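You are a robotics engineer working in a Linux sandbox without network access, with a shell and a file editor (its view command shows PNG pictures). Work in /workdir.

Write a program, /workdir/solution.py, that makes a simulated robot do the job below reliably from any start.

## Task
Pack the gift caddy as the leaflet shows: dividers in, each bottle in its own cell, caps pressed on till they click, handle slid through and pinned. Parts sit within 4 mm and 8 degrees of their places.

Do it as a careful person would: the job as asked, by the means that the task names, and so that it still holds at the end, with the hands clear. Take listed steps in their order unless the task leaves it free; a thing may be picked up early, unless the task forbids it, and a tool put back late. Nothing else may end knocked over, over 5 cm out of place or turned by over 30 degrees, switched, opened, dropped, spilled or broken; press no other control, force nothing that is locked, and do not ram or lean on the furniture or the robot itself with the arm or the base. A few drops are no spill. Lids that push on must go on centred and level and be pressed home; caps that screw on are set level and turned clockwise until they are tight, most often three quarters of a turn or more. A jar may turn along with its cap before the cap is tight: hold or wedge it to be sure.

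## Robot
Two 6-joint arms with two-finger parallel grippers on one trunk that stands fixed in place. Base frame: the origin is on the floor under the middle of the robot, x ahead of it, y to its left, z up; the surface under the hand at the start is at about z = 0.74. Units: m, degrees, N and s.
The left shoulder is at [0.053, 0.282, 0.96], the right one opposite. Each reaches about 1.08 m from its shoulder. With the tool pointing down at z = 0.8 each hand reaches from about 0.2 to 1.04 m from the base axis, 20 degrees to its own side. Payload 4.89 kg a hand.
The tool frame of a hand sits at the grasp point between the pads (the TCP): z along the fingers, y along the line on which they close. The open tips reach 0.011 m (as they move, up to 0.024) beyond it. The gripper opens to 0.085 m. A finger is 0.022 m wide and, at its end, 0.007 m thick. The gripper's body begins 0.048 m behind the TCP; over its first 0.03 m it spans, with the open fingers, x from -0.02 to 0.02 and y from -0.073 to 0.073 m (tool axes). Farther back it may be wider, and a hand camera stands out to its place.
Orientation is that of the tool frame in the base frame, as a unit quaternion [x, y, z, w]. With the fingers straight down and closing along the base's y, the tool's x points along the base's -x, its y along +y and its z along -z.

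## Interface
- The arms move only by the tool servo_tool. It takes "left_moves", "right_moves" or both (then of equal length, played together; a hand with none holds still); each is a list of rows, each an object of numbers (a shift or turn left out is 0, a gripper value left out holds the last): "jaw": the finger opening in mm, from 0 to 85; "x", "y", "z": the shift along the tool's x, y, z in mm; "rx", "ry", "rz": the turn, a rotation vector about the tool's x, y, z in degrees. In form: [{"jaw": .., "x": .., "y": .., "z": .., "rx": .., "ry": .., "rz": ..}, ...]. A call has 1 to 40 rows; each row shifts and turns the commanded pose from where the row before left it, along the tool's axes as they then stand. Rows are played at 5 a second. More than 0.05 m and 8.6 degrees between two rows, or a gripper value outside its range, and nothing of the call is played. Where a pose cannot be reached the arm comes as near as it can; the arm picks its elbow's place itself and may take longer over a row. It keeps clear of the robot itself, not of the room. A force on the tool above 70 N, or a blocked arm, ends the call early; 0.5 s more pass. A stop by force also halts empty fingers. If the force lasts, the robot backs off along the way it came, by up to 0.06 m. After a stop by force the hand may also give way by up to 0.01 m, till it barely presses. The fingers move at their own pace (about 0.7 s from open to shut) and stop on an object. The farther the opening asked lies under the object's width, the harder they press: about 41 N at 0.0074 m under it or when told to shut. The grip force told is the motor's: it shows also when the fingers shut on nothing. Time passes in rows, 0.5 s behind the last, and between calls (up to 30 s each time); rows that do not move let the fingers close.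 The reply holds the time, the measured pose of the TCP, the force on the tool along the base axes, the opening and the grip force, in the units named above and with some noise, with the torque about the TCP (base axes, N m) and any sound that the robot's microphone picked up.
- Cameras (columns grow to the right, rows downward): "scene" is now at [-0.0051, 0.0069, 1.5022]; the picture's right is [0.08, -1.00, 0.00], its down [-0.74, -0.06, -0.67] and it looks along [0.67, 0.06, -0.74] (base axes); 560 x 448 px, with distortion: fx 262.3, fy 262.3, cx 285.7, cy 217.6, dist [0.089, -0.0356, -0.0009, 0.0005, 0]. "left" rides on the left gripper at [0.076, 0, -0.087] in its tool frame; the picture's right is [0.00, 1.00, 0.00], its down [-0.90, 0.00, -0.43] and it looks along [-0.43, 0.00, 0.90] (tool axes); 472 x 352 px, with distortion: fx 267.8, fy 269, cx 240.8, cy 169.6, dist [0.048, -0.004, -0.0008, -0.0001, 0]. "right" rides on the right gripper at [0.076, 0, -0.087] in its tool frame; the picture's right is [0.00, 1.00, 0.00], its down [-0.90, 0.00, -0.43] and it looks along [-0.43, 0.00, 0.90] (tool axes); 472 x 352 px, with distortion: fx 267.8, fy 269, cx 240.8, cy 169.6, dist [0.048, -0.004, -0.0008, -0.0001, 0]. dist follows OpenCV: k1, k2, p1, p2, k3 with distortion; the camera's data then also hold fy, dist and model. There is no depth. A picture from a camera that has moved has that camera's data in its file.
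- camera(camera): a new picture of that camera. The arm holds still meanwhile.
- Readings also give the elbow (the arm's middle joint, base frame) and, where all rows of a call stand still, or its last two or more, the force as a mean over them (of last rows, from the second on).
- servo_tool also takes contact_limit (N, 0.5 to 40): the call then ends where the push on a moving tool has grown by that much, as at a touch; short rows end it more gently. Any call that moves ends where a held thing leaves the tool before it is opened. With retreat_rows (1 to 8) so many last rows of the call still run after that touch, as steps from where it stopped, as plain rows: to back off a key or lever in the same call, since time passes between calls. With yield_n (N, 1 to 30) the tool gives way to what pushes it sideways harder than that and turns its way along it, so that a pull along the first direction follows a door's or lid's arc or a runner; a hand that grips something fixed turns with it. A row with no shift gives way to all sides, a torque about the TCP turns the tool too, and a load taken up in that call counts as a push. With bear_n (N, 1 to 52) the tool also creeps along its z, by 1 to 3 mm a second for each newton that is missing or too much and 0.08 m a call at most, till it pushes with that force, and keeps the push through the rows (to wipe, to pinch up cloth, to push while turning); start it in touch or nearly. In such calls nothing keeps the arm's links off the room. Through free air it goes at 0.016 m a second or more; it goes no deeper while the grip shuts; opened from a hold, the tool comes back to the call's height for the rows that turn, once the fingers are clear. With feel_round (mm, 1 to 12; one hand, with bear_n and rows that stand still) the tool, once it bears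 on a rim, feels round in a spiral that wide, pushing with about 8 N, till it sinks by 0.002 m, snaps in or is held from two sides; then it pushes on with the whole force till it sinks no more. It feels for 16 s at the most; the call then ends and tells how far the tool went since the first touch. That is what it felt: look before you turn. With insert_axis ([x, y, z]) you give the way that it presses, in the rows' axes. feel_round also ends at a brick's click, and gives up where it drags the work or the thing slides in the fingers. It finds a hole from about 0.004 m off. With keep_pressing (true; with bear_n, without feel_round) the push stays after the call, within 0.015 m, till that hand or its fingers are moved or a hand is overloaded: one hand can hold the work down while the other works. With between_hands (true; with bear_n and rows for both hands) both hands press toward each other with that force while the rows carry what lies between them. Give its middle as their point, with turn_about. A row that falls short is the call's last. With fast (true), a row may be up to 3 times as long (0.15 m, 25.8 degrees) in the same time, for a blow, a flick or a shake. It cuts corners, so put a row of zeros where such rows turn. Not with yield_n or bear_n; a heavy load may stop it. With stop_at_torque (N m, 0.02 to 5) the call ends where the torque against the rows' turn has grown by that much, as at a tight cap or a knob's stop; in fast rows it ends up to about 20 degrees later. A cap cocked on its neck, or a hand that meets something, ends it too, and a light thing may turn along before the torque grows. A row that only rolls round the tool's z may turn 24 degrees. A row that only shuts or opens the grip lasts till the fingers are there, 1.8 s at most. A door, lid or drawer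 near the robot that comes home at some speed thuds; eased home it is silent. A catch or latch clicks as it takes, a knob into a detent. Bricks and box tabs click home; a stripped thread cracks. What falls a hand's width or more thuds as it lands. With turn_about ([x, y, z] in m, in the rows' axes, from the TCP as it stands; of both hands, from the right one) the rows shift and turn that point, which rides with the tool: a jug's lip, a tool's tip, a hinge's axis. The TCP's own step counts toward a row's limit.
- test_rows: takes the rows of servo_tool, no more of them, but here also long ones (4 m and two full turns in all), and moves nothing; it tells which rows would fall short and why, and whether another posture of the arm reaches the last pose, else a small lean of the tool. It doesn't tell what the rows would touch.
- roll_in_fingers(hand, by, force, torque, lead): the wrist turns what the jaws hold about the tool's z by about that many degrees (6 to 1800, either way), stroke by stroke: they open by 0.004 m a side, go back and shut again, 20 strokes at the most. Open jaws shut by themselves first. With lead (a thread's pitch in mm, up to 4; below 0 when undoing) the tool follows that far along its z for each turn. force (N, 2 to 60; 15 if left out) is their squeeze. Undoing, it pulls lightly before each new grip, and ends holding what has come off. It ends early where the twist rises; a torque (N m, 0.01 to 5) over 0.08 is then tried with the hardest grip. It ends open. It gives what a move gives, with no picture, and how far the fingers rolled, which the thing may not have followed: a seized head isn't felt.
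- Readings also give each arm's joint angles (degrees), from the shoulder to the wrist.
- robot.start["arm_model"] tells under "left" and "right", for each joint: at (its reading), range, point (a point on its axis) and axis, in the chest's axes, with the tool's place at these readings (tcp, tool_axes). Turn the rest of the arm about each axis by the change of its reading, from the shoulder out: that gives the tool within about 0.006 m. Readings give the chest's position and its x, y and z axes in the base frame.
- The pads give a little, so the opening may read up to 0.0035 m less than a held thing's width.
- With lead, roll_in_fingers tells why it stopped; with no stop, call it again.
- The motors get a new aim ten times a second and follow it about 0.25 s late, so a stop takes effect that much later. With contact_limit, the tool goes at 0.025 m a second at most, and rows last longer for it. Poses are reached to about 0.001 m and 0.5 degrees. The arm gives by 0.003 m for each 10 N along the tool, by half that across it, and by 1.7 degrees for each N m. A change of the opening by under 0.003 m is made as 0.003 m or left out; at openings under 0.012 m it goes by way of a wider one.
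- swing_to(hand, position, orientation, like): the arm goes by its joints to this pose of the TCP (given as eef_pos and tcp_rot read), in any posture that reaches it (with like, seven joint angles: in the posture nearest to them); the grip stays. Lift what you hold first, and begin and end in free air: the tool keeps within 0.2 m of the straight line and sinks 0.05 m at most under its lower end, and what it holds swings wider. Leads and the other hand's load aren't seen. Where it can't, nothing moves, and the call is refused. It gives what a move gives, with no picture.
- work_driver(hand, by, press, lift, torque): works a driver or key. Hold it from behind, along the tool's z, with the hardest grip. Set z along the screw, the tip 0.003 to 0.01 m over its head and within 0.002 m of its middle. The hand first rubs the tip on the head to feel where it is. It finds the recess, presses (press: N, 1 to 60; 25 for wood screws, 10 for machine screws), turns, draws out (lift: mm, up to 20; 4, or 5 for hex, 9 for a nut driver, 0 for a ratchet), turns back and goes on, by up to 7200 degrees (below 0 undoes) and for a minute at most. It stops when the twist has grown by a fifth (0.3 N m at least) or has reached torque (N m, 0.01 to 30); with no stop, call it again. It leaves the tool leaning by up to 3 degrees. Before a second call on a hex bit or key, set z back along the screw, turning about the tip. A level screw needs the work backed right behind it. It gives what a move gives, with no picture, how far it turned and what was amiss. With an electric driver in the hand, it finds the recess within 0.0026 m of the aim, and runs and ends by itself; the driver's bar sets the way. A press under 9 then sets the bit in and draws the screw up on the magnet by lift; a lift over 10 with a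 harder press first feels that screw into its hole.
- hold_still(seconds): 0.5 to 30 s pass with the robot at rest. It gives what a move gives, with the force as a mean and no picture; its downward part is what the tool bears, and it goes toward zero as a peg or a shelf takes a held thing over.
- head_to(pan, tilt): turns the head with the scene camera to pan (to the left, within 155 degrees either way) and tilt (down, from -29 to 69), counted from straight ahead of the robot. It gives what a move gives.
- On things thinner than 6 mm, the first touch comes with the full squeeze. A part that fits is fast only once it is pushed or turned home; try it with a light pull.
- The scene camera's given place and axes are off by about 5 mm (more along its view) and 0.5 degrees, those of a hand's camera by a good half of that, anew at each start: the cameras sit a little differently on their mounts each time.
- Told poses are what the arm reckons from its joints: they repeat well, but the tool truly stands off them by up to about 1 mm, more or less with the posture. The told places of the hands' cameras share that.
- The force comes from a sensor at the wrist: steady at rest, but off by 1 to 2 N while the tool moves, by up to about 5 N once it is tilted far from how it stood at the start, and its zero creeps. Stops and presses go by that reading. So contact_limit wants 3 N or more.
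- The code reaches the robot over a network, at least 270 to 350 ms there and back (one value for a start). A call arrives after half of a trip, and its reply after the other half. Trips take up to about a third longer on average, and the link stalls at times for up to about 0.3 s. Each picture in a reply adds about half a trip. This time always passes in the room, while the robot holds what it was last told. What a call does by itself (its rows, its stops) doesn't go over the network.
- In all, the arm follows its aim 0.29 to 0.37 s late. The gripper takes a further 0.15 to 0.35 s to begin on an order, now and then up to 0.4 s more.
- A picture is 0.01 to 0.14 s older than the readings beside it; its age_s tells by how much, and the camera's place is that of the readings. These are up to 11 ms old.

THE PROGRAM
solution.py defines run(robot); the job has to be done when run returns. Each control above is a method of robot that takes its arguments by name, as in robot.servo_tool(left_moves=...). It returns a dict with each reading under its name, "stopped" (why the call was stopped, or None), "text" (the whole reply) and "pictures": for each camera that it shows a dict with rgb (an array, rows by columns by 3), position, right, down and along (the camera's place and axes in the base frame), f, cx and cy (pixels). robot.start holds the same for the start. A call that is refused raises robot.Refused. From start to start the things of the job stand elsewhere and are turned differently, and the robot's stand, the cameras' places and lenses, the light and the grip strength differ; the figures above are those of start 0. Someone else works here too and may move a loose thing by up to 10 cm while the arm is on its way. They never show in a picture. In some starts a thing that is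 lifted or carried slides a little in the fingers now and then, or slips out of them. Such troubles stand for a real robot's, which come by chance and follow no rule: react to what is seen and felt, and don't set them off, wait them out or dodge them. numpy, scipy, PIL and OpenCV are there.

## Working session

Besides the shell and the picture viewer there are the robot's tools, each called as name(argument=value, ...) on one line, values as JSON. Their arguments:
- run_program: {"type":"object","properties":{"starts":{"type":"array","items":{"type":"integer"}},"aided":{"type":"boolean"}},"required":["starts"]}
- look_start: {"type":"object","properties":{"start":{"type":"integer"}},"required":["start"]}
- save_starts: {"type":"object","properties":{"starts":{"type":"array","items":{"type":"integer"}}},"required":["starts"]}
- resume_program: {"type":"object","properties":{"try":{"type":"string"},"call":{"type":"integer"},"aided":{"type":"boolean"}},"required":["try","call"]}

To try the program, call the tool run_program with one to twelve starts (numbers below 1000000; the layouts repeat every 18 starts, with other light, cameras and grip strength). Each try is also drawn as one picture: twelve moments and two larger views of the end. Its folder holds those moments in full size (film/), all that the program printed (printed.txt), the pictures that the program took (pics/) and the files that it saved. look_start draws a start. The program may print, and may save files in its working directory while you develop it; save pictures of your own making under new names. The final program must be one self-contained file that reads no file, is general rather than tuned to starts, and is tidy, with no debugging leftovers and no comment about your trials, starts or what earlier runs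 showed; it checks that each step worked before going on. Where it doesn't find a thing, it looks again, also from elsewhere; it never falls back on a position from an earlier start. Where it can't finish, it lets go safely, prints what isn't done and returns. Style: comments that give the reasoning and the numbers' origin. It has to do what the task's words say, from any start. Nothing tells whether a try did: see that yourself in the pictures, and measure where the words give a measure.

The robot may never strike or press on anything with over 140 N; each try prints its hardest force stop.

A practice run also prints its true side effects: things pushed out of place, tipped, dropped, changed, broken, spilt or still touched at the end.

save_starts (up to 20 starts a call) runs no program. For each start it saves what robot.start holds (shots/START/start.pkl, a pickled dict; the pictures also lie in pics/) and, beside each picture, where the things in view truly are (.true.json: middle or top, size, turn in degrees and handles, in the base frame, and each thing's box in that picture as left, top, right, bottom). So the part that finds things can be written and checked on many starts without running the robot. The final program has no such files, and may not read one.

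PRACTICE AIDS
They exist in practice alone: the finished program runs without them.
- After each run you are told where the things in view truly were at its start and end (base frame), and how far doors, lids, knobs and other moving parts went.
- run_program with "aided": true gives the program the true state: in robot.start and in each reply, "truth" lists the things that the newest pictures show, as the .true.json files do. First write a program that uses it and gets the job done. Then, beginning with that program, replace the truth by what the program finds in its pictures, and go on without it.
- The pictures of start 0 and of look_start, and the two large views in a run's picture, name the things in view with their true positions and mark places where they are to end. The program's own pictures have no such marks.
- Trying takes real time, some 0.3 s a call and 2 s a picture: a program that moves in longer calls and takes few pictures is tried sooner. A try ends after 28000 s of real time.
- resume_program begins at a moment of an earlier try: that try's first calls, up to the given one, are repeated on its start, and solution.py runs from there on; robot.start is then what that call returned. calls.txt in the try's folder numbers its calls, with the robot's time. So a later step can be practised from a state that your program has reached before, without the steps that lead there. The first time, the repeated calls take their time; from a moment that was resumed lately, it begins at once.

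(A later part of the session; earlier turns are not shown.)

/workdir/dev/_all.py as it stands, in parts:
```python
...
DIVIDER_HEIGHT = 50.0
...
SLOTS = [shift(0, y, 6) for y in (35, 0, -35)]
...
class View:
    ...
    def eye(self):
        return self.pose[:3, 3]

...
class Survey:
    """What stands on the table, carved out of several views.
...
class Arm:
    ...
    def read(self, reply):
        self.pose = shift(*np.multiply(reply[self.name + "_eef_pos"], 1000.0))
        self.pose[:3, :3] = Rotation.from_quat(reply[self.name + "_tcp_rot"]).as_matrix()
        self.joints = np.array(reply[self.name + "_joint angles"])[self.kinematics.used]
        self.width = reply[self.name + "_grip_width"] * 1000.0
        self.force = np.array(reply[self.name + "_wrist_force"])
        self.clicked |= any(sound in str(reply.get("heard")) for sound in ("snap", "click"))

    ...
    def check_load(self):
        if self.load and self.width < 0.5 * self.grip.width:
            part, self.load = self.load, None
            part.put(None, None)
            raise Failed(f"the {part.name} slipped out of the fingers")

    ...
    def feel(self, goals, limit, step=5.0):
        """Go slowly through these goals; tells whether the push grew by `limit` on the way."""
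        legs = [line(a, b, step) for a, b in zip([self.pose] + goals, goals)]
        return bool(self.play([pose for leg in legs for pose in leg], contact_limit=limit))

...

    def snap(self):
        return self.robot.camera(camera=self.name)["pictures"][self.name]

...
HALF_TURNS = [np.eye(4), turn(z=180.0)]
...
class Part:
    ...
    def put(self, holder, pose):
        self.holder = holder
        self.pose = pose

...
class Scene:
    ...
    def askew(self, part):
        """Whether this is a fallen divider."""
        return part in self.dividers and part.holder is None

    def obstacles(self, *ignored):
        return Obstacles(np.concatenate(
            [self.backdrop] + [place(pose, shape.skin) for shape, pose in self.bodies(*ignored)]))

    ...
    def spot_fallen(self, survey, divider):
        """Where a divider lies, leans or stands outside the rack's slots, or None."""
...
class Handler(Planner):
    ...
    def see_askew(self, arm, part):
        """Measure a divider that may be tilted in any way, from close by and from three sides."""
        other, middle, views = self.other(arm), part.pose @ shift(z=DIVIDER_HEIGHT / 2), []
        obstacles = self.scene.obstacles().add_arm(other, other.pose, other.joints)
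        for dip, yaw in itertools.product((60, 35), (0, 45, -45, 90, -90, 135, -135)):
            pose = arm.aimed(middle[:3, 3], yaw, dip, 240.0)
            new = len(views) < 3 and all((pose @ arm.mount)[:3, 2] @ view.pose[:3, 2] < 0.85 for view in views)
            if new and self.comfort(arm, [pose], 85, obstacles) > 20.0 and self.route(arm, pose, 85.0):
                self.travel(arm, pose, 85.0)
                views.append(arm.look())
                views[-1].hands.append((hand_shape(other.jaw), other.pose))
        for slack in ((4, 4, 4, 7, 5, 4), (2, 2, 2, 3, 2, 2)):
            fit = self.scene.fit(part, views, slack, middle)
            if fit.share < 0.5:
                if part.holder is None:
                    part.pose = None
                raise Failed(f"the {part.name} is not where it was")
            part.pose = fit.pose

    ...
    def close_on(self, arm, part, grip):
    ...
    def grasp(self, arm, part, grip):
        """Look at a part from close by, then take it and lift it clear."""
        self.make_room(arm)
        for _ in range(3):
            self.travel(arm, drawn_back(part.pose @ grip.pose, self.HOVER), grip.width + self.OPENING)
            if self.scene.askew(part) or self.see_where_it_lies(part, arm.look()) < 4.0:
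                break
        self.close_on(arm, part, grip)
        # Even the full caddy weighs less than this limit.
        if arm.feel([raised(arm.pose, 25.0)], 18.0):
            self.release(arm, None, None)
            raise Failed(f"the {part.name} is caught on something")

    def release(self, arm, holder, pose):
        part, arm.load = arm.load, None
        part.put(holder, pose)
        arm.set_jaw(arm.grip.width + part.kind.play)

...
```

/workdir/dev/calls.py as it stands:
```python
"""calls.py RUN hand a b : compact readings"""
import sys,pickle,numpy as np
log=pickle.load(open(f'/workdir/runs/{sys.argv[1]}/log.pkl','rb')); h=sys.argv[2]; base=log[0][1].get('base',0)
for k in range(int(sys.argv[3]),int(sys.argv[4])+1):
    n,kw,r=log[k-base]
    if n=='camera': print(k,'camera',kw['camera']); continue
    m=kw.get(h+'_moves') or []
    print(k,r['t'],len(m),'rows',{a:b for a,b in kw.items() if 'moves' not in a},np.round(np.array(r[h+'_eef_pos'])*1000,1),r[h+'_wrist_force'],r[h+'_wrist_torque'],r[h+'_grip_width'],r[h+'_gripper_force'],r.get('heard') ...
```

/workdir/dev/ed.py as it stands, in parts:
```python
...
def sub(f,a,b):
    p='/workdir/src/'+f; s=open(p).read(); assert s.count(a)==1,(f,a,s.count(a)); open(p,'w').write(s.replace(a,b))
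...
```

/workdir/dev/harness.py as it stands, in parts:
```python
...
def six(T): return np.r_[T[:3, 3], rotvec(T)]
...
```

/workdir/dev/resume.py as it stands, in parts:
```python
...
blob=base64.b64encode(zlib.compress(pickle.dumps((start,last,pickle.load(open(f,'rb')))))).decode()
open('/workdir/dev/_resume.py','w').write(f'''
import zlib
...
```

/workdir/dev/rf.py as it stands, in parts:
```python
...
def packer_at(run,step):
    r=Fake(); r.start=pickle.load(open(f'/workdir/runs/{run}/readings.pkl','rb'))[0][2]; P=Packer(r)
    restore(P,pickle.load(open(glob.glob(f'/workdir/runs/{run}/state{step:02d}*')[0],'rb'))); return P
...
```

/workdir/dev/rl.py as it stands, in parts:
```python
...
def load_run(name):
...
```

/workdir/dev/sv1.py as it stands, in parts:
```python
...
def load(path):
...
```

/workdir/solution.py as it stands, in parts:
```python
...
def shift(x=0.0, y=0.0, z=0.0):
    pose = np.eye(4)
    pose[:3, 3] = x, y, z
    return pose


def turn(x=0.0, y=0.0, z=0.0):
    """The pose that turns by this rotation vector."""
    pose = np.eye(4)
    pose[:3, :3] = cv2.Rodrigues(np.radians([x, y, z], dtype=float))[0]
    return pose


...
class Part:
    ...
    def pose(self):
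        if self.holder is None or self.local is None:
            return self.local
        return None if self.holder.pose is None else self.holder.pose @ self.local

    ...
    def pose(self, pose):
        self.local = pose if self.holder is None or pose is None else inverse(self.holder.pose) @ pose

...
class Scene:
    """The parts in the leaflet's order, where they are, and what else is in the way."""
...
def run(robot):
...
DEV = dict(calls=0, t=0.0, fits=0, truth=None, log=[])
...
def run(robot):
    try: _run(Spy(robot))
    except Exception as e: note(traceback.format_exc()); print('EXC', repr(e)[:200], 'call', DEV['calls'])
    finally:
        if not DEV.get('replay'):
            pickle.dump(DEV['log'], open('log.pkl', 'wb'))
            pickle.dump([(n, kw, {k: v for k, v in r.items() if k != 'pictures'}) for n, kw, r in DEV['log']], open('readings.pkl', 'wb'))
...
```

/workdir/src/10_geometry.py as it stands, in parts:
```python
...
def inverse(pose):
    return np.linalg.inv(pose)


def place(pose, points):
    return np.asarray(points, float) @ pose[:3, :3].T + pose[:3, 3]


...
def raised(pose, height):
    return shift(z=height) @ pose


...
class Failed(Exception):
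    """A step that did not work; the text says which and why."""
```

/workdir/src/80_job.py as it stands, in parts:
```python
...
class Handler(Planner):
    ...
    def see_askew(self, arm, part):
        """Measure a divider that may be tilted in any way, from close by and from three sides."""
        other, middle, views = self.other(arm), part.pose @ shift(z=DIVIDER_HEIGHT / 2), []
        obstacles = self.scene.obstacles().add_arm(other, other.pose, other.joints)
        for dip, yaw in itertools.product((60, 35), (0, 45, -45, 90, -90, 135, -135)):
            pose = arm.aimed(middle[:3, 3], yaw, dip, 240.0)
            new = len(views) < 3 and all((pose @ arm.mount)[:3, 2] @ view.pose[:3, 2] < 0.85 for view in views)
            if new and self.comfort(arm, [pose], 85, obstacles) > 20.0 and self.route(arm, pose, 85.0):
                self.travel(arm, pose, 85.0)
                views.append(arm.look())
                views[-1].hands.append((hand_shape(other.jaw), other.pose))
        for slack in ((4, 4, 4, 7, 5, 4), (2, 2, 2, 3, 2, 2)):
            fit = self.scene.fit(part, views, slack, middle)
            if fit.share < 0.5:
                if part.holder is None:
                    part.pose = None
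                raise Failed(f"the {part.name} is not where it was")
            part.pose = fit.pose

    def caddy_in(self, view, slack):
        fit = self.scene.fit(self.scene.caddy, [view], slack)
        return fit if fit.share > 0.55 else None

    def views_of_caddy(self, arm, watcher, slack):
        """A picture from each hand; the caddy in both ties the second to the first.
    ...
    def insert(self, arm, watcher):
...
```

```bash
cd /workdir; grep -v "spot\|travel\| fit[0-9]* \(cap\|[a-z]* bottle\|pin\|handle\|rack\) " runs/043_start133/log.txt | cut -c1-150 | sed -n 1,75p
```

```text
[83 0s] === step 4
[83 0s] TROUBLE the short divider is not to be seen
[109 230s]     fit1 caddy 0.89/1909 moved [-0.7  0.4  0.   0.   0.  -0.2] spread [0.1 0.1 0.  0.  0.  0.1]
[109 230s]   plate 0.08 -0.31 400 [586.3 368.8 788. ]
[109 230s]     fit17 short divider 0.69/796 moved [-0.2  7.3 -1.7  7.8  0.1 -0.1] spread [0.2 0.1 0.4 0.4 0.5 0.2]
[109 230s]     fit18 short divider 0.59/676 moved [-0.3  0.8  6.2  4.9 -0.3 -0.5] spread [0.2 0.2 0.5 0.5 0.6 0.2]
[109 230s]     fit19 short divider 0.70/813 moved [-1.   1.8  0.4  2.1  1.1 -0.4] spread [0.2 0.1 0.4 0.4 0.5 0.2]
[109 230s]     fit20 short divider 0.72/761 moved [ 0.1  0.2  1.2  9.9 -1.2  0.6] spread [0.2 0.1 0.4 0.5 0.5 0.2]
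[109 230s] survey: missing []
[115 255s]     fit45 short divider 0.80/517 moved [ 0.1  0.5  1.8  3.7 -1.1  0.1] spread [0.1 0.1 0.2 0.3 0.3 0.1]
[115 255s]     fit46 short divider 0.80/519 moved [ 0.  0.  0.  0. -0. -0.] spread [0.1 0.1 0.2 0.3 0.3 0.1]
[115 255s] plan short divider 2.0 None
[115 255s] plan short divider 2.0 None
[115 255s] pick up left 24
[119 266s]   grasp [-0.4 -0.3 -0.4  0.4  0.3 -0. ] w 4.1 [ 0.7  0.2 -0.3]
[120 268s] hand over left False
[127 283s]     fit47 short divider 0.78/637 moved [ 0.6  0.7 -1.8  0.3 -0.1  0.3] spread [0.1 0.1 0.1 0.2 0.2 0.1]
[127 283s]     fit48 short divider 0.77/635 moved [ 0.  0. -0.  0. -0.  0.] spread [0.1 0.1 0.1 0.2 0.2 0.1]
[131 293s]   grasp [-0.1  0.1  0.1  0.1 -0.2 -0.3] w 4.1 [1.3 0.  0.4]
[133 296s] hand over right True
[141 319s]     fit49 short divider 0.71/526 moved [-1.5  0.3  1.3  0.4  0.7 -0. ] spread [0.1 0.1 0.2 0.2 0.3 0.1]
[141 319s]     fit50 short divider 0.71/526 moved [ 0.  0.  0.  0. -0.  0.] spread [0.1 0.1 0.2 0.2 0.3 0.1]
[145 330s]   grasp [-0.4 -0.4 -0.1 -0.1  0.1  0.2] w 4.1 [ 0.1  0.2 -0.6]
[149 340s] lookouts 41
[152 343s]     fit51 caddy 0.94/577 moved [ 0.7  0.1 -0.3  0.   0.  -0. ] spread [0.2 0.2 0.2 0.1 0.1 0.1]
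[152 343s]     fit52 caddy 0.96/440 moved [ 0.   0.6 -1.1  0.1  0.1 -0. ] spread [0.2 0.2 0.2 0.1 0.1 0.1]
[152 343s]     fit53 short divider 0.69/231 moved [-0.1  0.1 -0.6 -0.   0.   0. ] spread [0.2 0.1 0.1 0.1 0.1 0.1]
[152 343s]     fit54 short divider 0.70/232 moved [-0.6  0.1  2.3 -0.1 -0.   0.1] spread [0.2 0.1 0.1 0.2 0.3 0.2]
[152 343s]     fit55 short divider 0.51/180 moved [ 8.9 -0.  -3.8  0.   2.1 -0. ] spread [0.4 0.  0.3 0.  0.5 0. ]
[152 343s]     fit56 short divider 0.41/185 moved [ 7.  -0.  14.9 -0.  -4.1  0. ] spread [0.2 0.  0.2 0.  0.3 0. ]
[152 343s]     fit57 short divider 0.43/194 moved [ 3.9  0.  12.7 -0.   0.1  0. ] spread [0.3 0.  0.2 0.  0.4 0. ]
[152 343s]     fit58 short divider 0.40/181 moved [ 7.9 -0.  12.8 -0.  -1.7 -0. ] spread [0.3 0.  0.2 0.  0.3 0. ]
[152 343s]     fit59 short divider 0.45/194 moved [ 5.1  0.   9.1 -0.   0.4 -0. ] spread [0.2 0.  0.2 0.  0.3 0. ]
[152 343s]     fit60 short divider 0.57/195 moved [ 6.1 -0.   3.2 -0.  -6.  -0. ] spread [0.3 0.  0.2 0.  0.4 0. ]
[152 343s]     fit61 short divider 0.60/200 moved [ 3.3 -0.  -0.2 -0.  -3.  -0. ] spread [0.2 0.  0.2 0.  0.3 0. ]
[152 343s]     fit62 short divider 0.69/231 moved [-0.  -0.  -0.6 -0.  -0.   0. ] spread [0.2 0.  0.1 0.  0.2 0. ]
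[152 343s]     fit63 short divider 0.69/231 moved [-4.3 -0.  -2.8  0.   5.9  0. ] spread [0.2 0.  0.1 0.  0.2 0. ]
[152 343s]     fit64 short divider 0.52/174 moved [ -0.7  -0.  -14.6   0.    0.    0. ] spread [0.2 0.  0.2 0.  0.3 0. ]
[152 343s]     fit65 short divider 0.49/164 moved [ -4.9   0.  -17.2   0.    3.7  -0. ] spread [0.2 0.  0.3 0.  0.3 0. ]
[152 343s]     fit66 short divider 0.41/136 moved [ -5.3   0.  -13.5   0.    1.9   0. ] spread [0.3 0.  0.2 0.  0.4 0. ]
[152 343s]     fit67 short divider 0.40/135 moved [ -5.7  -0.  -16.4   0.    0.7  -0. ] spread [0.3 0.  0.3 0.  0.5 0. ]
[152 343s]     fit68 short divider 0.43/170 moved [ -8.9   0.  -14.8  -0.   -0.   -0. ] spread [0.2 0.  0.3 0.  0.4 0. ]
[152 343s]     fit69 short divider 0.38/176 moved [-11.8   0.  -15.4   0.    2.   -0. ] spread [0.2 0.  0.2 0.  0.4 0. ]
[152 343s]     hold vs grip [-0.1 -0.1  0.5  0.  -0.  -0. ]
[152 343s]   off [ -2.3  -0.7 179.8  -0.2   9.7   0. ]
[156 352s]     fit70 caddy 0.94/551 moved [ 0.7 -0.5  0.9 -0.1 -0.1 -0. ] spread [0.2 0.2 0.2 0.1 0.1 0.1]
[156 352s]     fit71 caddy 0.92/276 moved [-0.1 -0.1  0.5  0.1 -0.   0.1] spread [0.2 0.1 0.2 0.1 0.1 0. ]
[156 352s]     fit72 short divider 0.69/245 moved [ 0.1 -0.  -0.2 -0.   0.   0. ] spread [0.2 0.1 0.2 0.1 0.1 0.1]
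[156 352s]     fit73 short divider 0.67/239 moved [-0.7 -0.2  2.7 -0.2  0.5  0. ] spread [0.3 0.1 0.2 0.2 0.4 0.2]
[156 352s]     fit74 short divider 0.42/153 moved [-0.6 -0.   7.8  0.   2.   0. ] spread [0.3 0.  0.6 0.  0.6 0. ]
[156 352s]     fit75 short divider 0.42/165 moved [16.1 -0.  10.1 -0.  -2.1 -0. ] spread [0.3 0.  0.3 0.  0.5 0. ]
[156 352s]     fit76 short divider 0.42/165 moved [12.8 -0.   6.7  0.   3.3  0. ] spread [0.3 0.  0.3 0.  0.5 0. ]
[156 352s]     fit77 short divider 0.47/173 moved [18.4 -0.   6.3 -0.  -4.1 -0. ] spread [0.4 0.  0.3 0.  0.5 0. ]
[156 352s]     fit78 short divider 0.46/172 moved [15.7 -0.   3.6  0.   0.1  0. ] spread [0.4 0.  0.3 0.  0.7 0. ]
[156 352s]     fit79 short divider 0.41/153 moved [13.1 -0.   1.7  0.   3.2  0. ] spread [0.4 0.  0.3 0.  0.7 0. ]
[156 352s]     fit80 short divider 0.65/232 moved [ 3.6 -0.   2.1 -0.  -5.1 -0. ] spread [0.3 0.  0.2 0.  0.4 0. ]
[156 352s]     fit81 short divider 0.65/232 moved [-0.4  0.  -0.4  0.   0.8  0. ] spread [0.2 0.  0.2 0.  0.4 0. ]
[156 352s]     fit82 short divider 0.67/241 moved [-4.4  0.  -2.4  0.   6.4  0. ] spread [0.2 0.  0.2 0.  0.4 0. ]
[156 352s]     fit83 short divider 0.53/183 moved [-7.7  0.  -5.   0.   7.6  0. ] spread [0.4 0.  0.3 0.  0.7 0. ]
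[156 352s]     fit84 short divider 0.44/155 moved [ -2.2   0.  -13.8  -0.   -1.5  -0. ] spread [0.3 0.  0.4 0.  0.6 0. ]
[156 352s]     fit85 short divider 0.40/149 moved [  5.2   0.  -13.6  -0.   -2.3  -0. ] spread [0.4 0.  0.5 0.  0.7 0. ]
[156 352s]     fit86 short divider 0.39/127 moved [ 3.7 -0.  13.1 -0.  -2.4 -0. ] spread [0.3 0.  0.4 0.  0.5 0. ]
[156 352s]     fit87 short divider 0.39/146 moved [ -0.7   0.  -12.1   0.    3.5   0. ] spread [0.3 0.  0.4 0.  0.5 0. ]
[156 352s]     fit88 short divider 0.38/136 moved [ -4.3   0.  -14.4   0.    5.9   0. ] spread [0.3 0.  0.6 0.  0.7 0. ]
[156 352s]     hold vs grip [-0.1 -0.1  0.8 -0.  -0.  -0.1]
[156 352s]   off [-2.7 -0.5 63.8 -0.4 10.2 -0.1]
[158 365s]    stop left stopped in row 4 (left hand): the force on the tool changed by as much as w [ 1.4 -0.2  0.7]
[158 365s]   end [ 1.   0.7 23.8  0.2 -0.3 -0. ] [ 1.4 -0.2  0.7]
[159 367s]    stop left stopped in row 3 (left hand): the force on the tool changed by as much as w [2.8 0.3 0.8]
[159 367s]   end [ 0.6  0.2 23.5  0.3 -0.  -0.2] [2.8 0.3 0.8]
[163 375s]     fit89 caddy 0.95/586 moved [-0.4 -2.8  0.4 -0.2 -0.1 -0.7] spread [0.2 0.2 0.2 0.1 0.1 0.1]
[163 375s]     fit90 caddy 0.97/449 moved [-1.  -2.1 -0.5 -0.  -0.  -0.6] spread [0.2 0.2 0.2 0.1 0.1 0.1]
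[163 375s]     fit91 short divider 0.67/225 moved [ 0.1  0.   1.5  0.  -0.2  0. ] spread [0.2 0.1 0.1 0.1 0.1 0.1]
[163 375s]     fit92 short divider 0.71/240 moved [ 0.2 -0.   4.2 -0.1 -1.6  0. ] spread [0.2 0.1 0.1 0.2 0.2 0.2]
[163 375s]     fit93 short divider 0.48/168 moved [ 8.8 -0.  -2.3  0.   0.3  0. ] spread [0.4 0.  0.3 0.  0.5 0. ]
```

```bash
cd /workdir && python3 - <<'E'
from PIL import Image
ims=[Image.open(f'runs/043_start133/fits/{k:03d}.png') for k in (46,50,53)]
W=Image.new('RGB',(max(i.width for i in ims),sum(i.height for i in ims))); y=0
for i in ims: W.paste(i,(0,y)); y+=i.height
W.save('pics/a.png')
E
grep -n "DIVIDER" -A3 src/25_shapes.py | head -50
```

```text
106:DIVIDER_HEIGHT = 50.0
107:LONG_DIVIDER = Shape(
108-    box((-67, 67), (-2, 2), (0, 25)),
109:    *[box(xs, (-2, 2), (25, DIVIDER_HEIGHT)) for xs in ((-67, -25.5), (-20.5, 20.5), (25.5, 67))],
110-    spacing=1.5)
111:SHORT_DIVIDER = Shape(
112:    box((-44, 44), (-2, 2), (25, DIVIDER_HEIGHT)),
113-    *[box(xs, (-2, 2), (0, 25)) for xs in ((-44, -2.5), (2.5, 44))],
114-    spacing=1.5)
115-
```

View /workdir/pics/a.png

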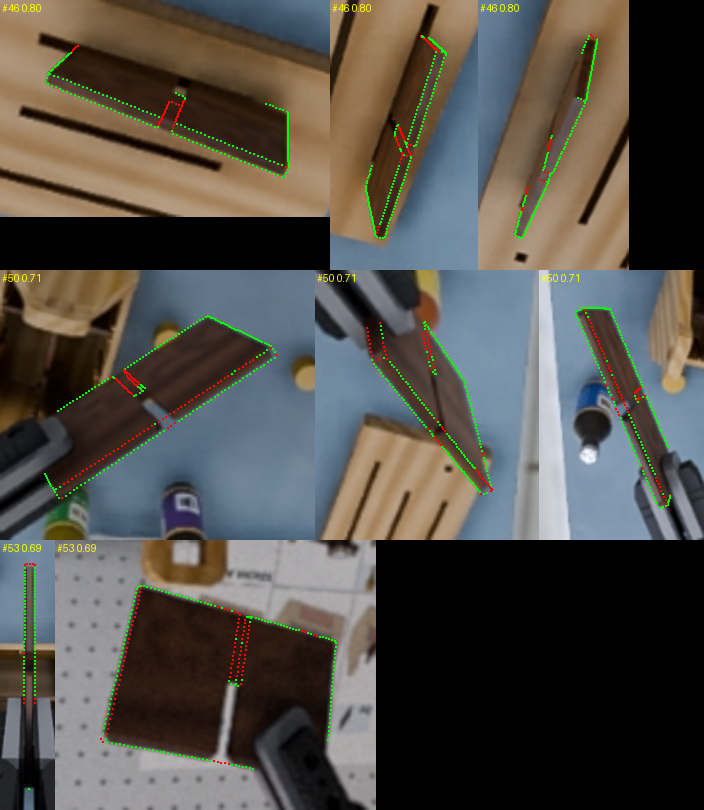

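```bash
cd /workdir; cat > dev/replay.py <<'E'
"""replay a dev run offline with its own code; compare both flips at each close fit of a divider"""
import sys,pickle,os,importlib.util,inspect,numpy as np
name=sys.argv[1]; d=f'/workdir/runs/{name}'
log=pickle.load(open(d+'/log.pkl','rb'))
os.makedirs('/tmp/rp_'+name,exist_ok=True); os.chdir('/tmp/rp_'+name)
spec=importlib.util.spec_from_file_location('sol',d+'/solution.py'); S=importlib.util.module_from_spec(spec); sys.modules['sol']=S; spec.loader.exec_module(S)
S.DEV['replay']=True; S.show=lambda *a:None
def cp(p):
    S.DEV['step']=S.DEV.get('step',-1)+1
    if S.DEV['step']>=5: sys.exit()
S.checkpoint=cp
class R:
    class Refused(Exception): pass
    start=log[0][2]; k=0
    def hold_still(s,**kw): return log[0][2]
    def __getattr__(s,n):
        def call(**kw):
            R.k+=1
            if R.k>int(os.environ.get('N',400)): sys.exit()
            assert log[R.k][0]==n,(R.k,n); return log[R.k][2]
        return call
F=S.Scene.fit
def fit(self,part,views,slack,frame=None,pose=None):
    f=F(self,part,views,slack,frame,pose); who=inspect.stack(0)[1].function
    if part in self.dividers and (who=='see_askew' and slack[0]==2 or who=='see_load' and slack[3]==0.3 and len(views)>1):
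        sl=slack if who=='see_askew' else (1,.3,1,.15,1,.15)
        g=F(self,part,views,sl,frame,f.pose@S.shift(z=50)@S.turn(x=180))
        print(name,R.k,who,part.name,len(views),round(f.share,2),'flipped',round(g.share,2),'diff',round(g.share-f.share,2),flush=True)
    return f
S.Scene.fit=fit
S.run(R())
E
(N=130 python3 dev/replay.py 043_start133; for r in 042_start80 042_start81 042_start82 042_start83 031_start80 032_start98; do python3 dev/replay.py $r; done) > /tmp/r1.txt 2>&1 &
for r in 033_start111 030_start81 030_start82 030_start83 030_start86 030_start89; do OMP_NUM_THREADS=1 python3 dev/replay.py $r; done > /tmp/r2.txt 2>&1; wait; cat /tmp/r1.txt /tmp/r2.txt | grep see_askew; cat /tmp/r1.txt /tmp/r2.txt | grep see_load | awk '{printf "%s:%s/%s ",substr($1,1,3),$7,$NF}'
```

```text
043_start133 32 see_askew short divider 3 0.8 flipped 0.9 diff 0.1
043_start133 44 see_askew short divider 3 0.77 flipped 0.88 diff 0.1
043_start133 58 see_askew short divider 3 0.71 flipped 0.8 diff 0.1
042_start80 78 see_askew long divider 3 0.79 flipped 0.73 diff -0.07
042_start80 86 see_askew long divider 3 0.77 flipped 0.69 diff -0.08
042_start80 100 see_askew long divider 3 0.85 flipped 0.72 diff -0.13
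042_start81 98 see_askew short divider 3 0.84 flipped 0.73 diff -0.11
042_start82 192 see_askew short divider 3 0.88 flipped 0.74 diff -0.14
042_start83 78 see_askew long divider 3 0.86 flipped 0.73 diff -0.13
042_start83 92 see_askew long divider 3 0.81 flipped 0.7 diff -0.11
031_start80 32 see_askew short divider 3 0.87 flipped 0.77 diff -0.1
031_start80 68 see_askew short divider 3 0.91 flipped 0.8 diff -0.1
031_start80 80 see_askew short divider 3 0.83 flipped 0.78 diff -0.05
032_start98 73 see_askew long divider 3 0.77 flipped 0.61 diff -0.16
032_start98 85 see_askew long divider 3 0.87 flipped 0.77 diff -0.1
033_start111 216 see_askew short divider 3 0.84 flipped 0.77 diff -0.07
033_start111 254 see_askew short divider 3 0.85 flipped 0.77 diff -0.08
033_start111 266 see_askew short divider 3 0.87 flipped 0.79 diff -0.07
030_start81 116 see_askew short divider 3 0.93 flipped 0.87 diff -0.06
030_start81 128 see_askew short divider 3 0.85 flipped 0.78 diff -0.07
030_start82 108 see_askew short divider 3 0.78 flipped 0.67 diff -0.11
030_start82 120 see_askew short divider 3 0.82 flipped 0.74 diff -0.08
030_start82 134 see_askew short divider 3 0.82 flipped 0.7 diff -0.12
030_start83 95 see_askew short divider 3 0.89 flipped 0.76 diff -0.13
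030_start83 107 see_askew short divider 3 0.94 flipped 0.92 diff -0.01
030_start86 95 see_askew short divider 3 0.84 flipped 0.71 diff -0.13
030_start86 107 see_askew short divider 3 0.74 flipped 0.66 diff -0.08
030_start89 126 see_askew short divider 3 0.89 flipped 0.83 diff -0.06
030_start89 138 see_askew short divider 3 0.84 flipped 0.76 diff -0.08
043:0.7/0.09 043:0.67/0.05 043:0.71/0.08 043:0.66/0.05 043:0.71/0.09 043:0.72/0.03 043:0.7/0.1 043:0.64/0.09 042:0.49/-0.06 042:0.83/-0.14 042:0.69/-0.16 042:0.8/-0.08 042:0.8/-0.07 042:0.84/-0.04 042:0.65/0.04 042:0.87/-0.13 042:0.75/-0.21 042:0.58/-0.04 042:0.85/-0.06 042:0.81/-0.11 042:0.92/-0.18 042:0.66/-0.2 042:0.86/-0.1 042:0.84/-0.09 042:0.44/-0.01 042:0.81/-0.08 042:0.77/-0.1 042:0.5/-0.03 042:0.85/-0.13 042:0.72/-0.23 042:0.85/-0.1 042:0.89/-0.13 042:0.91/-0.11 042:0.91/-0.08 031:0.79/-0.06 031:0.89/-0.02 032:0.81/-0.1 032:0.6/-0.18 032:0.84/-0.08 032:0.77/-0.06 032:0.88/-0.08 032:0.59/0.07 033:0.82/-0.15 033:0.63/-0.2 033:0.84/-0.1 033:0.73/-0.05 033:0.52/0.04 033:0.82/-0.07 033:0.82/-0.08 030:0.81/-0.12 030:0.72/-0.2 030:0.85/-0.1 030:0.85/-0.08 030:0.79/-0.05 030:0.84/-0.08 030:0.91/-0.16 030:0.7/-0.19 030:0.87/-0.11 030:0.84/-0.13 030:0.8/-0.1 030:0.82/-0.06 030:0.75/-0.11 030:0.76/-0.17 030:0.78/-0.11 030:0.79/-0.09 030:0.92/-0.11 030:0.88/-0.08 030:0.8/-0.17 030:0.62/-0.16 030:0.84/-0.11 030:0.66/-0.07 030:0.84/-0.1 030:0.75/-0.12 030:0.94/-0.18 030:0.73/-0.23 030:0.85/-0.11 030:0.8/-0.12 030:0.88/-0.12 030:0.88/-0.1 
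```

```bash
cd /workdir && cat > /tmp/e3.py <<'E'
import sys; sys.path.insert(0,'/workdir/dev')
from ed import *
sub('80_job.py','''                raise Failed(f"the {part.name} is not where it was")
            part.pose = fit.pose

    def caddy_in''','''                raise Failed(f"the {part.name} is not where it was")
            part.pose = fit.pose
        # Only from so near do the slots, a tenth of its edges, tell for sure which way up it is.
        flipped = self.scene.fit(part, views, slack, middle, part.pose @ shift(z=DIVIDER_HEIGHT) @ turn(x=180.0))
        if flipped.share > fit.share + 0.03:
            part.pose = flipped.pose

    def caddy_in''')
E
python3 /tmp/e3.py; python3 dev/resume.py 040_start133 4 call=83 lost=4 dev/x_stop.py
```

```text
2448 lines
resume 040_start133 call 83
```

resume_program(try="040_start133", call=83)

```text
start 133: the program ran to its end; ended at 307 s after 54 calls; force stops 0; side effects: caddy holder on the floor; picture: runs/044_start133/film.png
truly, at the start (base frame, m): gift caddy middle [0.881, -0.169, 0.825], turned -11.0 degrees; long divider middle [0.657, 0.335, 0.771], turned -109.0 degrees; short divider middle [0.624, 0.347, 0.771], turned -109.0 degrees; short divider middle [0.591, 0.358, 0.771], turned -109.0 degrees; purple soy miniature middle [0.896, 0.053, 0.802], turned 22.0 degrees; red chilli oil miniature middle [0.825, -0.328, 0.802], turned 110.0 degrees; yellow sesame oil miniature middle [0.605, 0.106, 0.802], turned 171.0 degrees; blue vinegar miniature middle [0.555, -0.16, 0.802], turned 119.0 degrees; green pepper oil miniature middle [0.89, -0.058, 0.802], turned -150.0 degrees; white rice wine miniature middle [0.732, -0.225, 0.802], turned -63.0 degrees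; caddy handle middle [0.788, 0.438, 0.748], turned -108.0 degrees; handle pin middle [0.903, 0.452, 0.749], turned 1.0 degrees; gift cap middle [0.603, 0.004, 0.75], turned 158.0 degrees; gift cap middle [0.763, 0.021, 0.75], turned 88.0 degrees; gift cap middle [0.62, 0.177, 0.75], turned -178.0 degrees; gift cap middle [0.716, 0.037, 0.75], turned 129.0 degrees
truly, at the end (base frame, m): gift caddy middle [0.699, -0.059, 0.825], turned -15.0 degrees; long divider middle [0.699, -0.059, 0.773], turned 165.0 degrees; short divider middle [0.677, -0.053, 0.773], turned 75.0 degrees; short divider middle [0.722, -0.065, 0.773], turned -105.0 degrees; purple soy miniature middle [0.896, 0.053, 0.802], turned 22.0 degrees; red chilli oil miniature middle [0.825, -0.328, 0.802], turned 110.0 degrees; yellow sesame oil miniature middle [0.605, 0.106, 0.802], turned 171.0 degrees; blue vinegar miniature middle [0.555, -0.16, 0.802], turned 119.0 degrees; green pepper oil miniature middle [0.89, -0.058, 0.802], turned -150.0 degrees; white rice wine miniature middle [0.732, -0.225, 0.802], turned -63.0 degrees; caddy handle middle [0.788, 0.438, 0.748], turned -108.0 degrees; handle pin middle [0.903, 0.452, 0.749], turned 1.0 degrees; gift cap middle [0.603, 0.004, 0.75], turned 158.0 degrees; gift cap middle [0.763, 0.021, 0.75], turned 88.0 degrees; gift cap middle [0.62, 0.177, 0.75], turned -178.0 degrees; gift cap middle [0.716, 0.037, 0.75], turned 129.0 degrees
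Setback: the short divider is not to be seen.
```

```bash
cd /workdir; grep -v "spot\| fit[0-9]* \(cap\|[a-z]* bottle\|pin\|handle\) " runs/044_start133/log.txt | cut -c1-170 | sed -n 1,30p; python3 dev/calls.py 044_start133 left 114 126; ls runs/044_start133/film
```

```text
[83 0s] === step 4
[83 0s] TROUBLE the short divider is not to be seen
[86 0s]   travel left [ 450.  490. 1080.] room 40 h 185 False [0. 0.] [0. 0.]
[86 0s]   travel right [ 450. -490. 1080.] room 40 h 0 False [0. 0.] [0. 0.]
[86 0s]   travel left [ 450.  490. 1080.] room 40 h 185 False [0. 0.] [0. 0.]
[109 230s]     fit1 caddy 0.91/2274 moved [-0.7  0.4  0.   0.   0.  -0.2] spread [0. 0. 0. 0. 0. 0.]
[109 230s]     fit2 rack 0.96/785 moved [-0.   0.4  0.   0.   0.   0.1] spread [0.1 0.1 0.  0.  0.  0.1]
[109 230s]   plate 0.08 -0.31 400 [586.  369.6 787. ]
[109 230s]     fit17 short divider 0.61/659 moved [-0.7  4.9  0.4  4.8  0.8  0.3] spread [0.2 0.1 0.4 0.4 0.5 0.2]
[109 230s]     fit18 short divider 0.56/588 moved [ 0.4  1.4  6.1 -2.9  0.4 -0.5] spread [0.2 0.2 0.5 0.4 0.6 0.2]
[109 230s]     fit19 short divider 0.65/777 moved [-0.3  4.8 -0.2  6.   1.  -0.8] spread [0.2 0.1 0.4 0.4 0.5 0.2]
[109 230s]     fit20 short divider 0.59/597 moved [ 0.3 -0.2  0.5  0.5 -0.7 -0.6] spread [0.2 0.1 0.5 0.4 0.6 0.2]
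[109 230s] survey: missing []
[109 230s]   travel left [554.8 369.2 910.5] room 40 h 185 False [0. 0.] [0. 0.]
[109 230s]   travel left [554.8 369.2 910.5] room 40 h 185 False [0. 0.] [0. 0.]
[111 245s]   travel left [590.1 332.6 910.5] room 40 h 185 False [0. 0.] [0. 0.]
[111 245s]   travel left [590.1 332.6 910.5] room 40 h 185 False [0. 0.] [0. 0.]
[113 249s]   travel left [591.4 404.4 910.5] room 40 h 185 False [0. 0.] [0. 0.]
[113 249s]   travel left [591.4 404.4 910.5] room 40 h 185 False [0. 0.] [0. 0.]
[115 255s]     fit45 short divider 0.61/473 moved [-0.6  4.2 -2.1  7.2  1.3  1.1] spread [0.1 0.1 0.2 0.2 0.3 0.1]
[115 255s]     fit46 short divider 0.69/467 moved [-0.3  0.1 -0.4  4.1 -1.5 -0.7] spread [0.1 0.1 0.2 0.3 0.3 0.2]
[115 255s]     fit47 short divider 0.61/433 moved [-0.1 -0.1  0.1 -0.3  0.3  0.1] spread [0.2 0.1 0.2 0.3 0.3 0.2]
[115 255s]   travel left [588.7 401.1 874.9] room 40 h 0 False [0. 0.] [0. 0.]
[115 255s] plan short divider 4.7 left
[115 255s]   travel left [588.7 401.1 874.9] room 40 h 0 False [0. 0.] [0. 0.]
[119 265s]   grasp [-0.6  0.2 -1.1  0.   0.1 -0.3] w 4.1 [ 1.8 -0.4  0.8]
[120 267s]   travel left [728.9 -37.6 985. ] room 25 h 185 False [0. 0.] [0. 0.]
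[121 272s]    said ['heard: thud']
[121 272s] lookouts 41
[121 272s]   travel right [576.  -97.5 940.7] room 40 h 185 False [0. 0.] [0. 0.]
114 254.6 21 rows {'fast': True} [590.9 404.2 910.8] [-0.5, 0.1, 0.1] [0.01, -0.07, 0.01] 0.0848 0.0  
115 camera left
116 259.3 13 rows {'fast': True} [590.1 401.2 874.2] [0.3, 0.2, 0.2] [0.0, 0.03, 0.04] 0.0204 0.1  
117 260.8 3 rows {'fast': True} [591.6 399.3 847.4] [-0.1, 0.0, 0.0] [0.01, -0.01, 0.07] 0.0204 0.2  
118 263.3 8 rows {'contact_limit': 10.0} [595.9 399.6 815.5] [0.0, -0.6, -0.4] [0.04, 0.03, 0.03] 0.0204 0.1  
119 264.9 1 rows {} [596.2 399.6 815.9] [1.8, -0.4, 0.8] [-0.03, 0.09, 0.2] 0.0041 19.4  
120 267.0 6 rows {'contact_limit': 18.0} [595.6 399.3 840.2] [-0.2, 0.4, -3.3] [0.2, 0.1, 0.05] 0.0041 19.3  
121 271.6 18 rows {'fast': True} [729.  -37.4 987. ] [0.1, 0.0, -0.1] [0.02, 0.03, 0.05] 0.0041 19.5 thud 
122 275.2 0 rows {'fast': True} [729.3 -36.6 986.8] [0.1, 0.0, -0.4] [0.01, 0.03, 0.05] 0.0041 19.2  
123 camera left
124 camera right
125 279.2 8 rows {'fast': True} [729.3 -36.6 896. ] [0.2, 0.0, -0.1] [0.02, 0.05, 0.04] 0.0041 19.5  
126 281.3 6 rows {'contact_limit': 8.0} [729.3 -36.9 873.1] [-0.1, 0.0, -0.6] [-0.03, 0.02, 0.06] 0.0041 19.1  
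00_196s.png
01_201s.png
02_201s.png
03_213s.png
04_224s.png
05_245s.png
06_245s.png
07_259s.png
08_275s.png
09_292s.png
10_292s.png
11_307s.png
```

View /workdir/runs/044_start133/film.png

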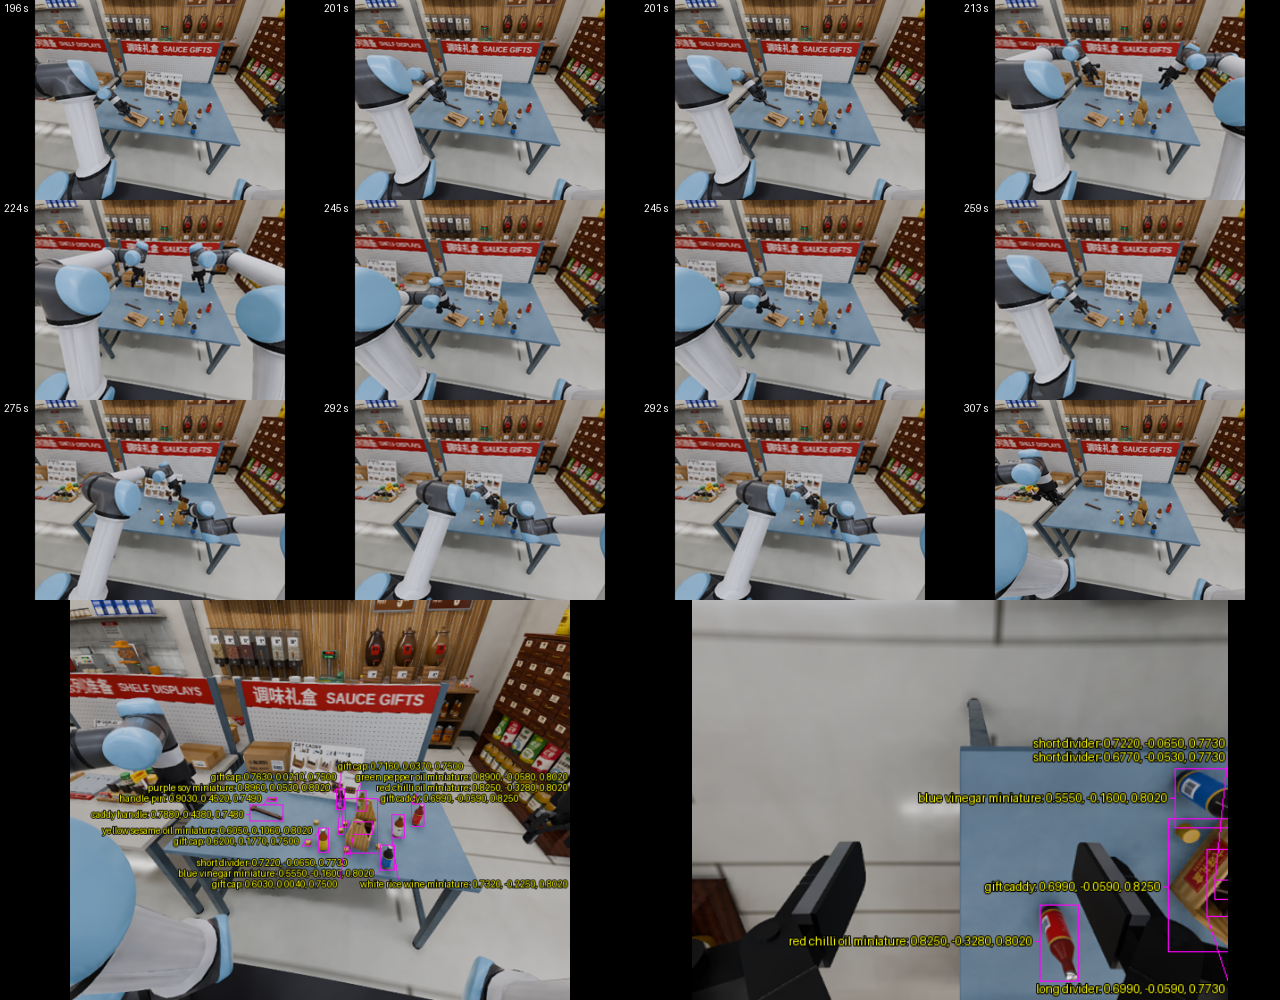

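```bash
cd /workdir; cat > dev/lifts.py <<'E'
import glob,pickle,numpy as np
np.set_printoptions(suppress=True,precision=2,linewidth=200)
out={}
for f in sorted(glob.glob('/workdir/runs/0[234]*/readings.pkl')):
    log=[(n,kw,r) for n,kw,r in pickle.load(open(f,'rb')) if 'left_eef_pos' in r and n!='camera']
    for i,(n,kw,r) in enumerate(log):
        if kw.get('contact_limit')==18.0:
            h='left' if 'left_moves' in kw else 'right'; F=lambda k:np.array(log[k][2][h+'_wrist_force'])
            w=round(r[h+'_grip_width']*1000)
            out.setdefault(w,[]).append((round(float(F(i-4)[2]-F(i)[2]),1),f.split('/')[-2]))
for w,v in sorted(out.items()):
    v.sort(); a=np.array([x for x,_ in v]); print(w,len(v),'mean',a.mean().round(2),'sd',a.std().round(2),'min',v[0][0],'top',v[-4:])
E
python3 dev/lifts.py
```

```text
0 2 mean 0.65 sd 0.05 min 0.6 top [(0.6, '033_start111'), (0.7, '032_start99')]
4 152 mean 0.8 sd 0.45 min -0.2 top [(1.6, '043_start133'), (1.7, '027_start90'), (1.8, '027_start90'), (3.5, '044_start133')]
10 49 mean 3.24 sd 0.43 min 2.1 top [(3.8, '032_start97'), (3.8, '032_start98'), (4.0, '033_start116'), (4.3, '032_start109')]
14 1 mean 1.3 sd 0.0 min 1.3 top [(1.3, '033_start117')]
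16 9 mean 1.14 sd 0.38 min 0.4 top [(1.3, '027_start82'), (1.4, '032_start92'), (1.5, '039_start121'), (1.7, '027_start89')]
18 244 mean 2.36 sd 0.74 min 0.2 top [(3.6, '032_start93'), (3.6, '032_start93'), (3.8, '032_start101'), (3.8, '032_start93')]
20 1 mean 0.5 sd 0.0 min 0.5 top [(0.5, '038_start121')]
24 35 mean 0.64 sd 0.48 min -0.2 top [(1.2, '033_start105'), (1.4, '027_start85'), (1.4, '027_start85'), (1.7, '033_start107')]
25 181 mean 0.65 sd 0.46 min -0.4 top [(1.7, '033_start105'), (1.8, '032_start99'), (1.8, '033_start103'), (1.9, '032_start97')]
32 35 mean 1.04 sd 0.32 min 0.4 top [(1.5, '032_start102'), (1.6, '027_start89'), (1.6, '032_start99'), (1.6, '033_start116')]
39 2 mean 2.55 sd 0.05 min 2.5 top [(2.5, '027_start85'), (2.6, '033_start103')]
40 13 mean 2.77 sd 0.39 min 1.9 top [(3.0, '042_start82'), (3.1, '027_start87'), (3.2, '033_start111'), (3.3, '032_start93')]
50 9 mean 0.74 sd 0.29 min 0.4 top [(0.8, '030_start86'), (0.8, '030_start89'), (1.0, '030_start83'), (1.4, '032_start98')]
52 6 mean 0.93 sd 0.53 min -0.1 top [(0.9, '033_start116'), (1.2, '027_start89'), (1.2, '032_start96'), (1.6, '032_start94')]
```

```bash
cd /workdir && python3 - <<'E'
import pickle,glob
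log=pickle.load(open('runs/044_start133/readings.pkl','rb'))
print(log[0][2]['text'][:900])
ks={}
for n,kw,r in pickle.load(open('runs/033_start111/readings.pkl','rb')):
    for k in r:
        if 'mean' in k: ks.setdefault(k,[]).append(r[k])
for k,v in ks.items(): print(k,len(v),v[:12])
E
```

```text
t: 199.3
left_eef_pos: [0.601, 0.3905, 0.9709]
left_tcp_rot: [-0.542, 0.756, -0.216, -0.295]
left_wrist_force: [0.7, 0.2, -0.8]
left_mean force: [0.72, 0.08, -0.69]
left_wrist_torque: [-0.09, 0.12, 0.01]
left_grip_width: 0.0
left_gripper_force: 18.6
left_joint angles: [-24.9, 20.2, 0.0, 93.4, 81.2, 60.1, 37.6]
left_elbow: [0.196, 0.476, 1.359]
right_eef_pos: [0.4511, -0.4898, 1.0809]
right_tcp_rot: [-0.001, 1.0, -0.003, 0.001]
right_wrist_force: [-0.1, 0.0, -0.2]
right_mean force: [-0.02, 0.16, -0.14]
right_wrist_torque: [-0.01, -0.03, 0.0]
right_grip_width: 0.0848
right_gripper_force: 0.1
right_joint angles: [-29.7, -15.9, 0.0, 112.7, 97.1, 90.2, -29.7]
right_elbow: [-0.0381, -0.3561, 1.3688]
chest position: [-0.0, 0.0001, 0.96]
chest axes: [[1.0, 0.0, 0.0], [0.0, 1.0, 0.0], [0.0, 0.0, 1.0]]
head pan, tilt: [8.2, 37.7]
left_mean force 46 [[-0.2, 0.09, 0.13], [-0.68, 0.3, 0.09], [-0.38, -0.22, 0.3], [-0.47, -0.05, 0.52], [0.14, -0.75, 0.77], [0.26, 0.65, 0.99], [-0.27, 0.06, 0.2], [-1.09, 0.39, 0.79], [-0.34, 1.11, 0.94], [-0.52, 1.57, -0.1], [0.75, 1.78, 0.11], [0.18, 1.04, 0.68]]
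right_mean force 46 [[-1.57, -0.54, 2.46], [-3.47, -1.03, 1.51], [-2.29, -0.35, 0.85], [-2.07, -1.34, 0.7], [-0.34, 0.03, -0.89], [0.05, 0.32, -0.35], [0.01, 0.82, 0.36], [-0.92, 0.52, -0.36], [-2.99, -0.63, 0.25], [-0.21, 0.12, -0.27], [-1.25, -0.58, -0.65], [-0.22, 0.73, 0.05]]
```

```bash
cd /workdir && grep -n "def line" -A16 src/10_geometry.py && cat > /tmp/e4.py <<'E'
import sys; sys.path.insert(0,'/workdir/dev')
from ed import *
sub('50_hands.py','''    def snap(self):''','''    def weigh(self):
        """What the hand bears at rest, in N, counted from the sensor's creeping zero."""
        reply = self.robot.hold_still(seconds=0.5)
        self.read(reply)
        self.check_load()
        return -reply[self.name + "_mean force"][2]

    def snap(self):''')
sub('60_scene.py','''    def obstacles(self, *ignored):''','''    def straightened(self, divider):
        """A divider's pose, or if it leans with a corner in one of the rack's slots, that in line with the slot."""
        for slot in SLOTS if self.rack.pose is not None else ():
            local = inverse(self.rack.pose @ slot) @ divider.pose
            x, y, z = min(place(local, divider.kind.shape.corners), key=lambda corner: corner[2])
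            # The slots are 140 mm long and 14 deep.
            if abs(x) < 75.0 and abs(y) < 7.0 and z < 11.0 and abs(local[1, 1]) > 0.85:
                local[1, 3] = 0.0
                local[:3, :3] = Rotation.align_vectors([(0, local[1, 1], 0)], [local[:3, 1]])[0].apply(local[:3, :3].T).T
                return self.rack.pose @ slot @ local
        return divider.pose

    def obstacles(self, *ignored):''')
sub('60_scene.py','''                local[1, 3] = 0.0
                local[:3, :3] = Rotation.align_vectors([(0, local[1, 1], 0)], [local[:3, 1]])[0].apply(local[:3, :3].T).T
''','''                righting = Rotation.align_vectors([(0, local[1, 1], 0)], [local[:3, 1]])[0].as_matrix()
                local[:3, :3], local[1, 3] = righting @ local[:3, :3], 0.0
''')
sub('80_job.py','for slack in ((4, 4, 4, 7, 5, 4), (2, 2, 2, 3, 2, 2)):','for slack in [(4, 4, 4, 7, 5, 4)] * 3 + [(2, 2, 2, 3, 2, 2)]:')
sub('80_job.py','''        self.close_on(arm, part, grip)
        # Even the full caddy weighs less than this limit.
        if arm.feel([raised(arm.pose, 25.0)], 18.0):
            self.release(arm, None, None)
''','''        divider, fallen = part in self.scene.dividers, self.scene.askew(part)
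        bare = arm.weigh() if divider else None
        self.close_on(arm, part, grip)
        if fallen:
            arm.feel([self.scene.straightened(part) @ inverse(arm.hold)], 8.0, 2.0)
        taken = arm.pose
        # Even the full caddy weighs less than 18 N.  A divider (0.2 N) that jams lifts the rack (3 N) along.
        if arm.feel([raised(taken, 25.0)], 18.0) or divider and arm.weigh() > bare + 1.3:
            arm.feel([taken], 8.0)
            self.release(arm, None, None)
''')
E
python3 /tmp/e4.py; cat > dev/h35.py <<'E'
from rf import *
import _all
for run in ('043_start133','044_start133'):
    log,views,_=load_run(run); P=packer_at('040_start133',4); S=P.scene; part=S.dividers[2]; nominal=part.pose
    sv=Survey([views[k] for k in sorted(views) if 87<=k<=108][:14]); part.put(None,None)
    part.pose=S.spot_fallen(sv,part); vs=[views[k] for k in (111,113,115)]; middle=part.pose@shift(z=25)
    rel=lambda p:min((six(inverse(nominal)@p@t@f) for t in HALF_TURNS for f in (np.eye(4),shift(z=50)@turn(x=180))),key=lambda v:np.abs(v[3:]).sum())
    print(run,rel(part.pose))
    for slack in [(4, 4, 4, 7, 5, 4)] * 3 + [(2, 2, 2, 3, 2, 2)]:
        f=S.fit(part,vs,slack,middle); part.pose=f.pose; print('  ',round(f.share,2),rel(f.pose))
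    print('  straight',rel(S.straightened(part)))
E
cd dev; python3 h35.py
```

```text
python3.13: can't open file '/tmp/e4.py': [Errno 2] No such file or directory
Traceback (most recent call last):
  File "/workdir/dev/h35.py", line 6, in <module>
    part.pose=S.spot_fallen(sv,part); vs=[views[k] for k in (111,113,115)]; middle=part.pose@shift(z=25)
                                          ~~~~~^^^
KeyError: 111
```

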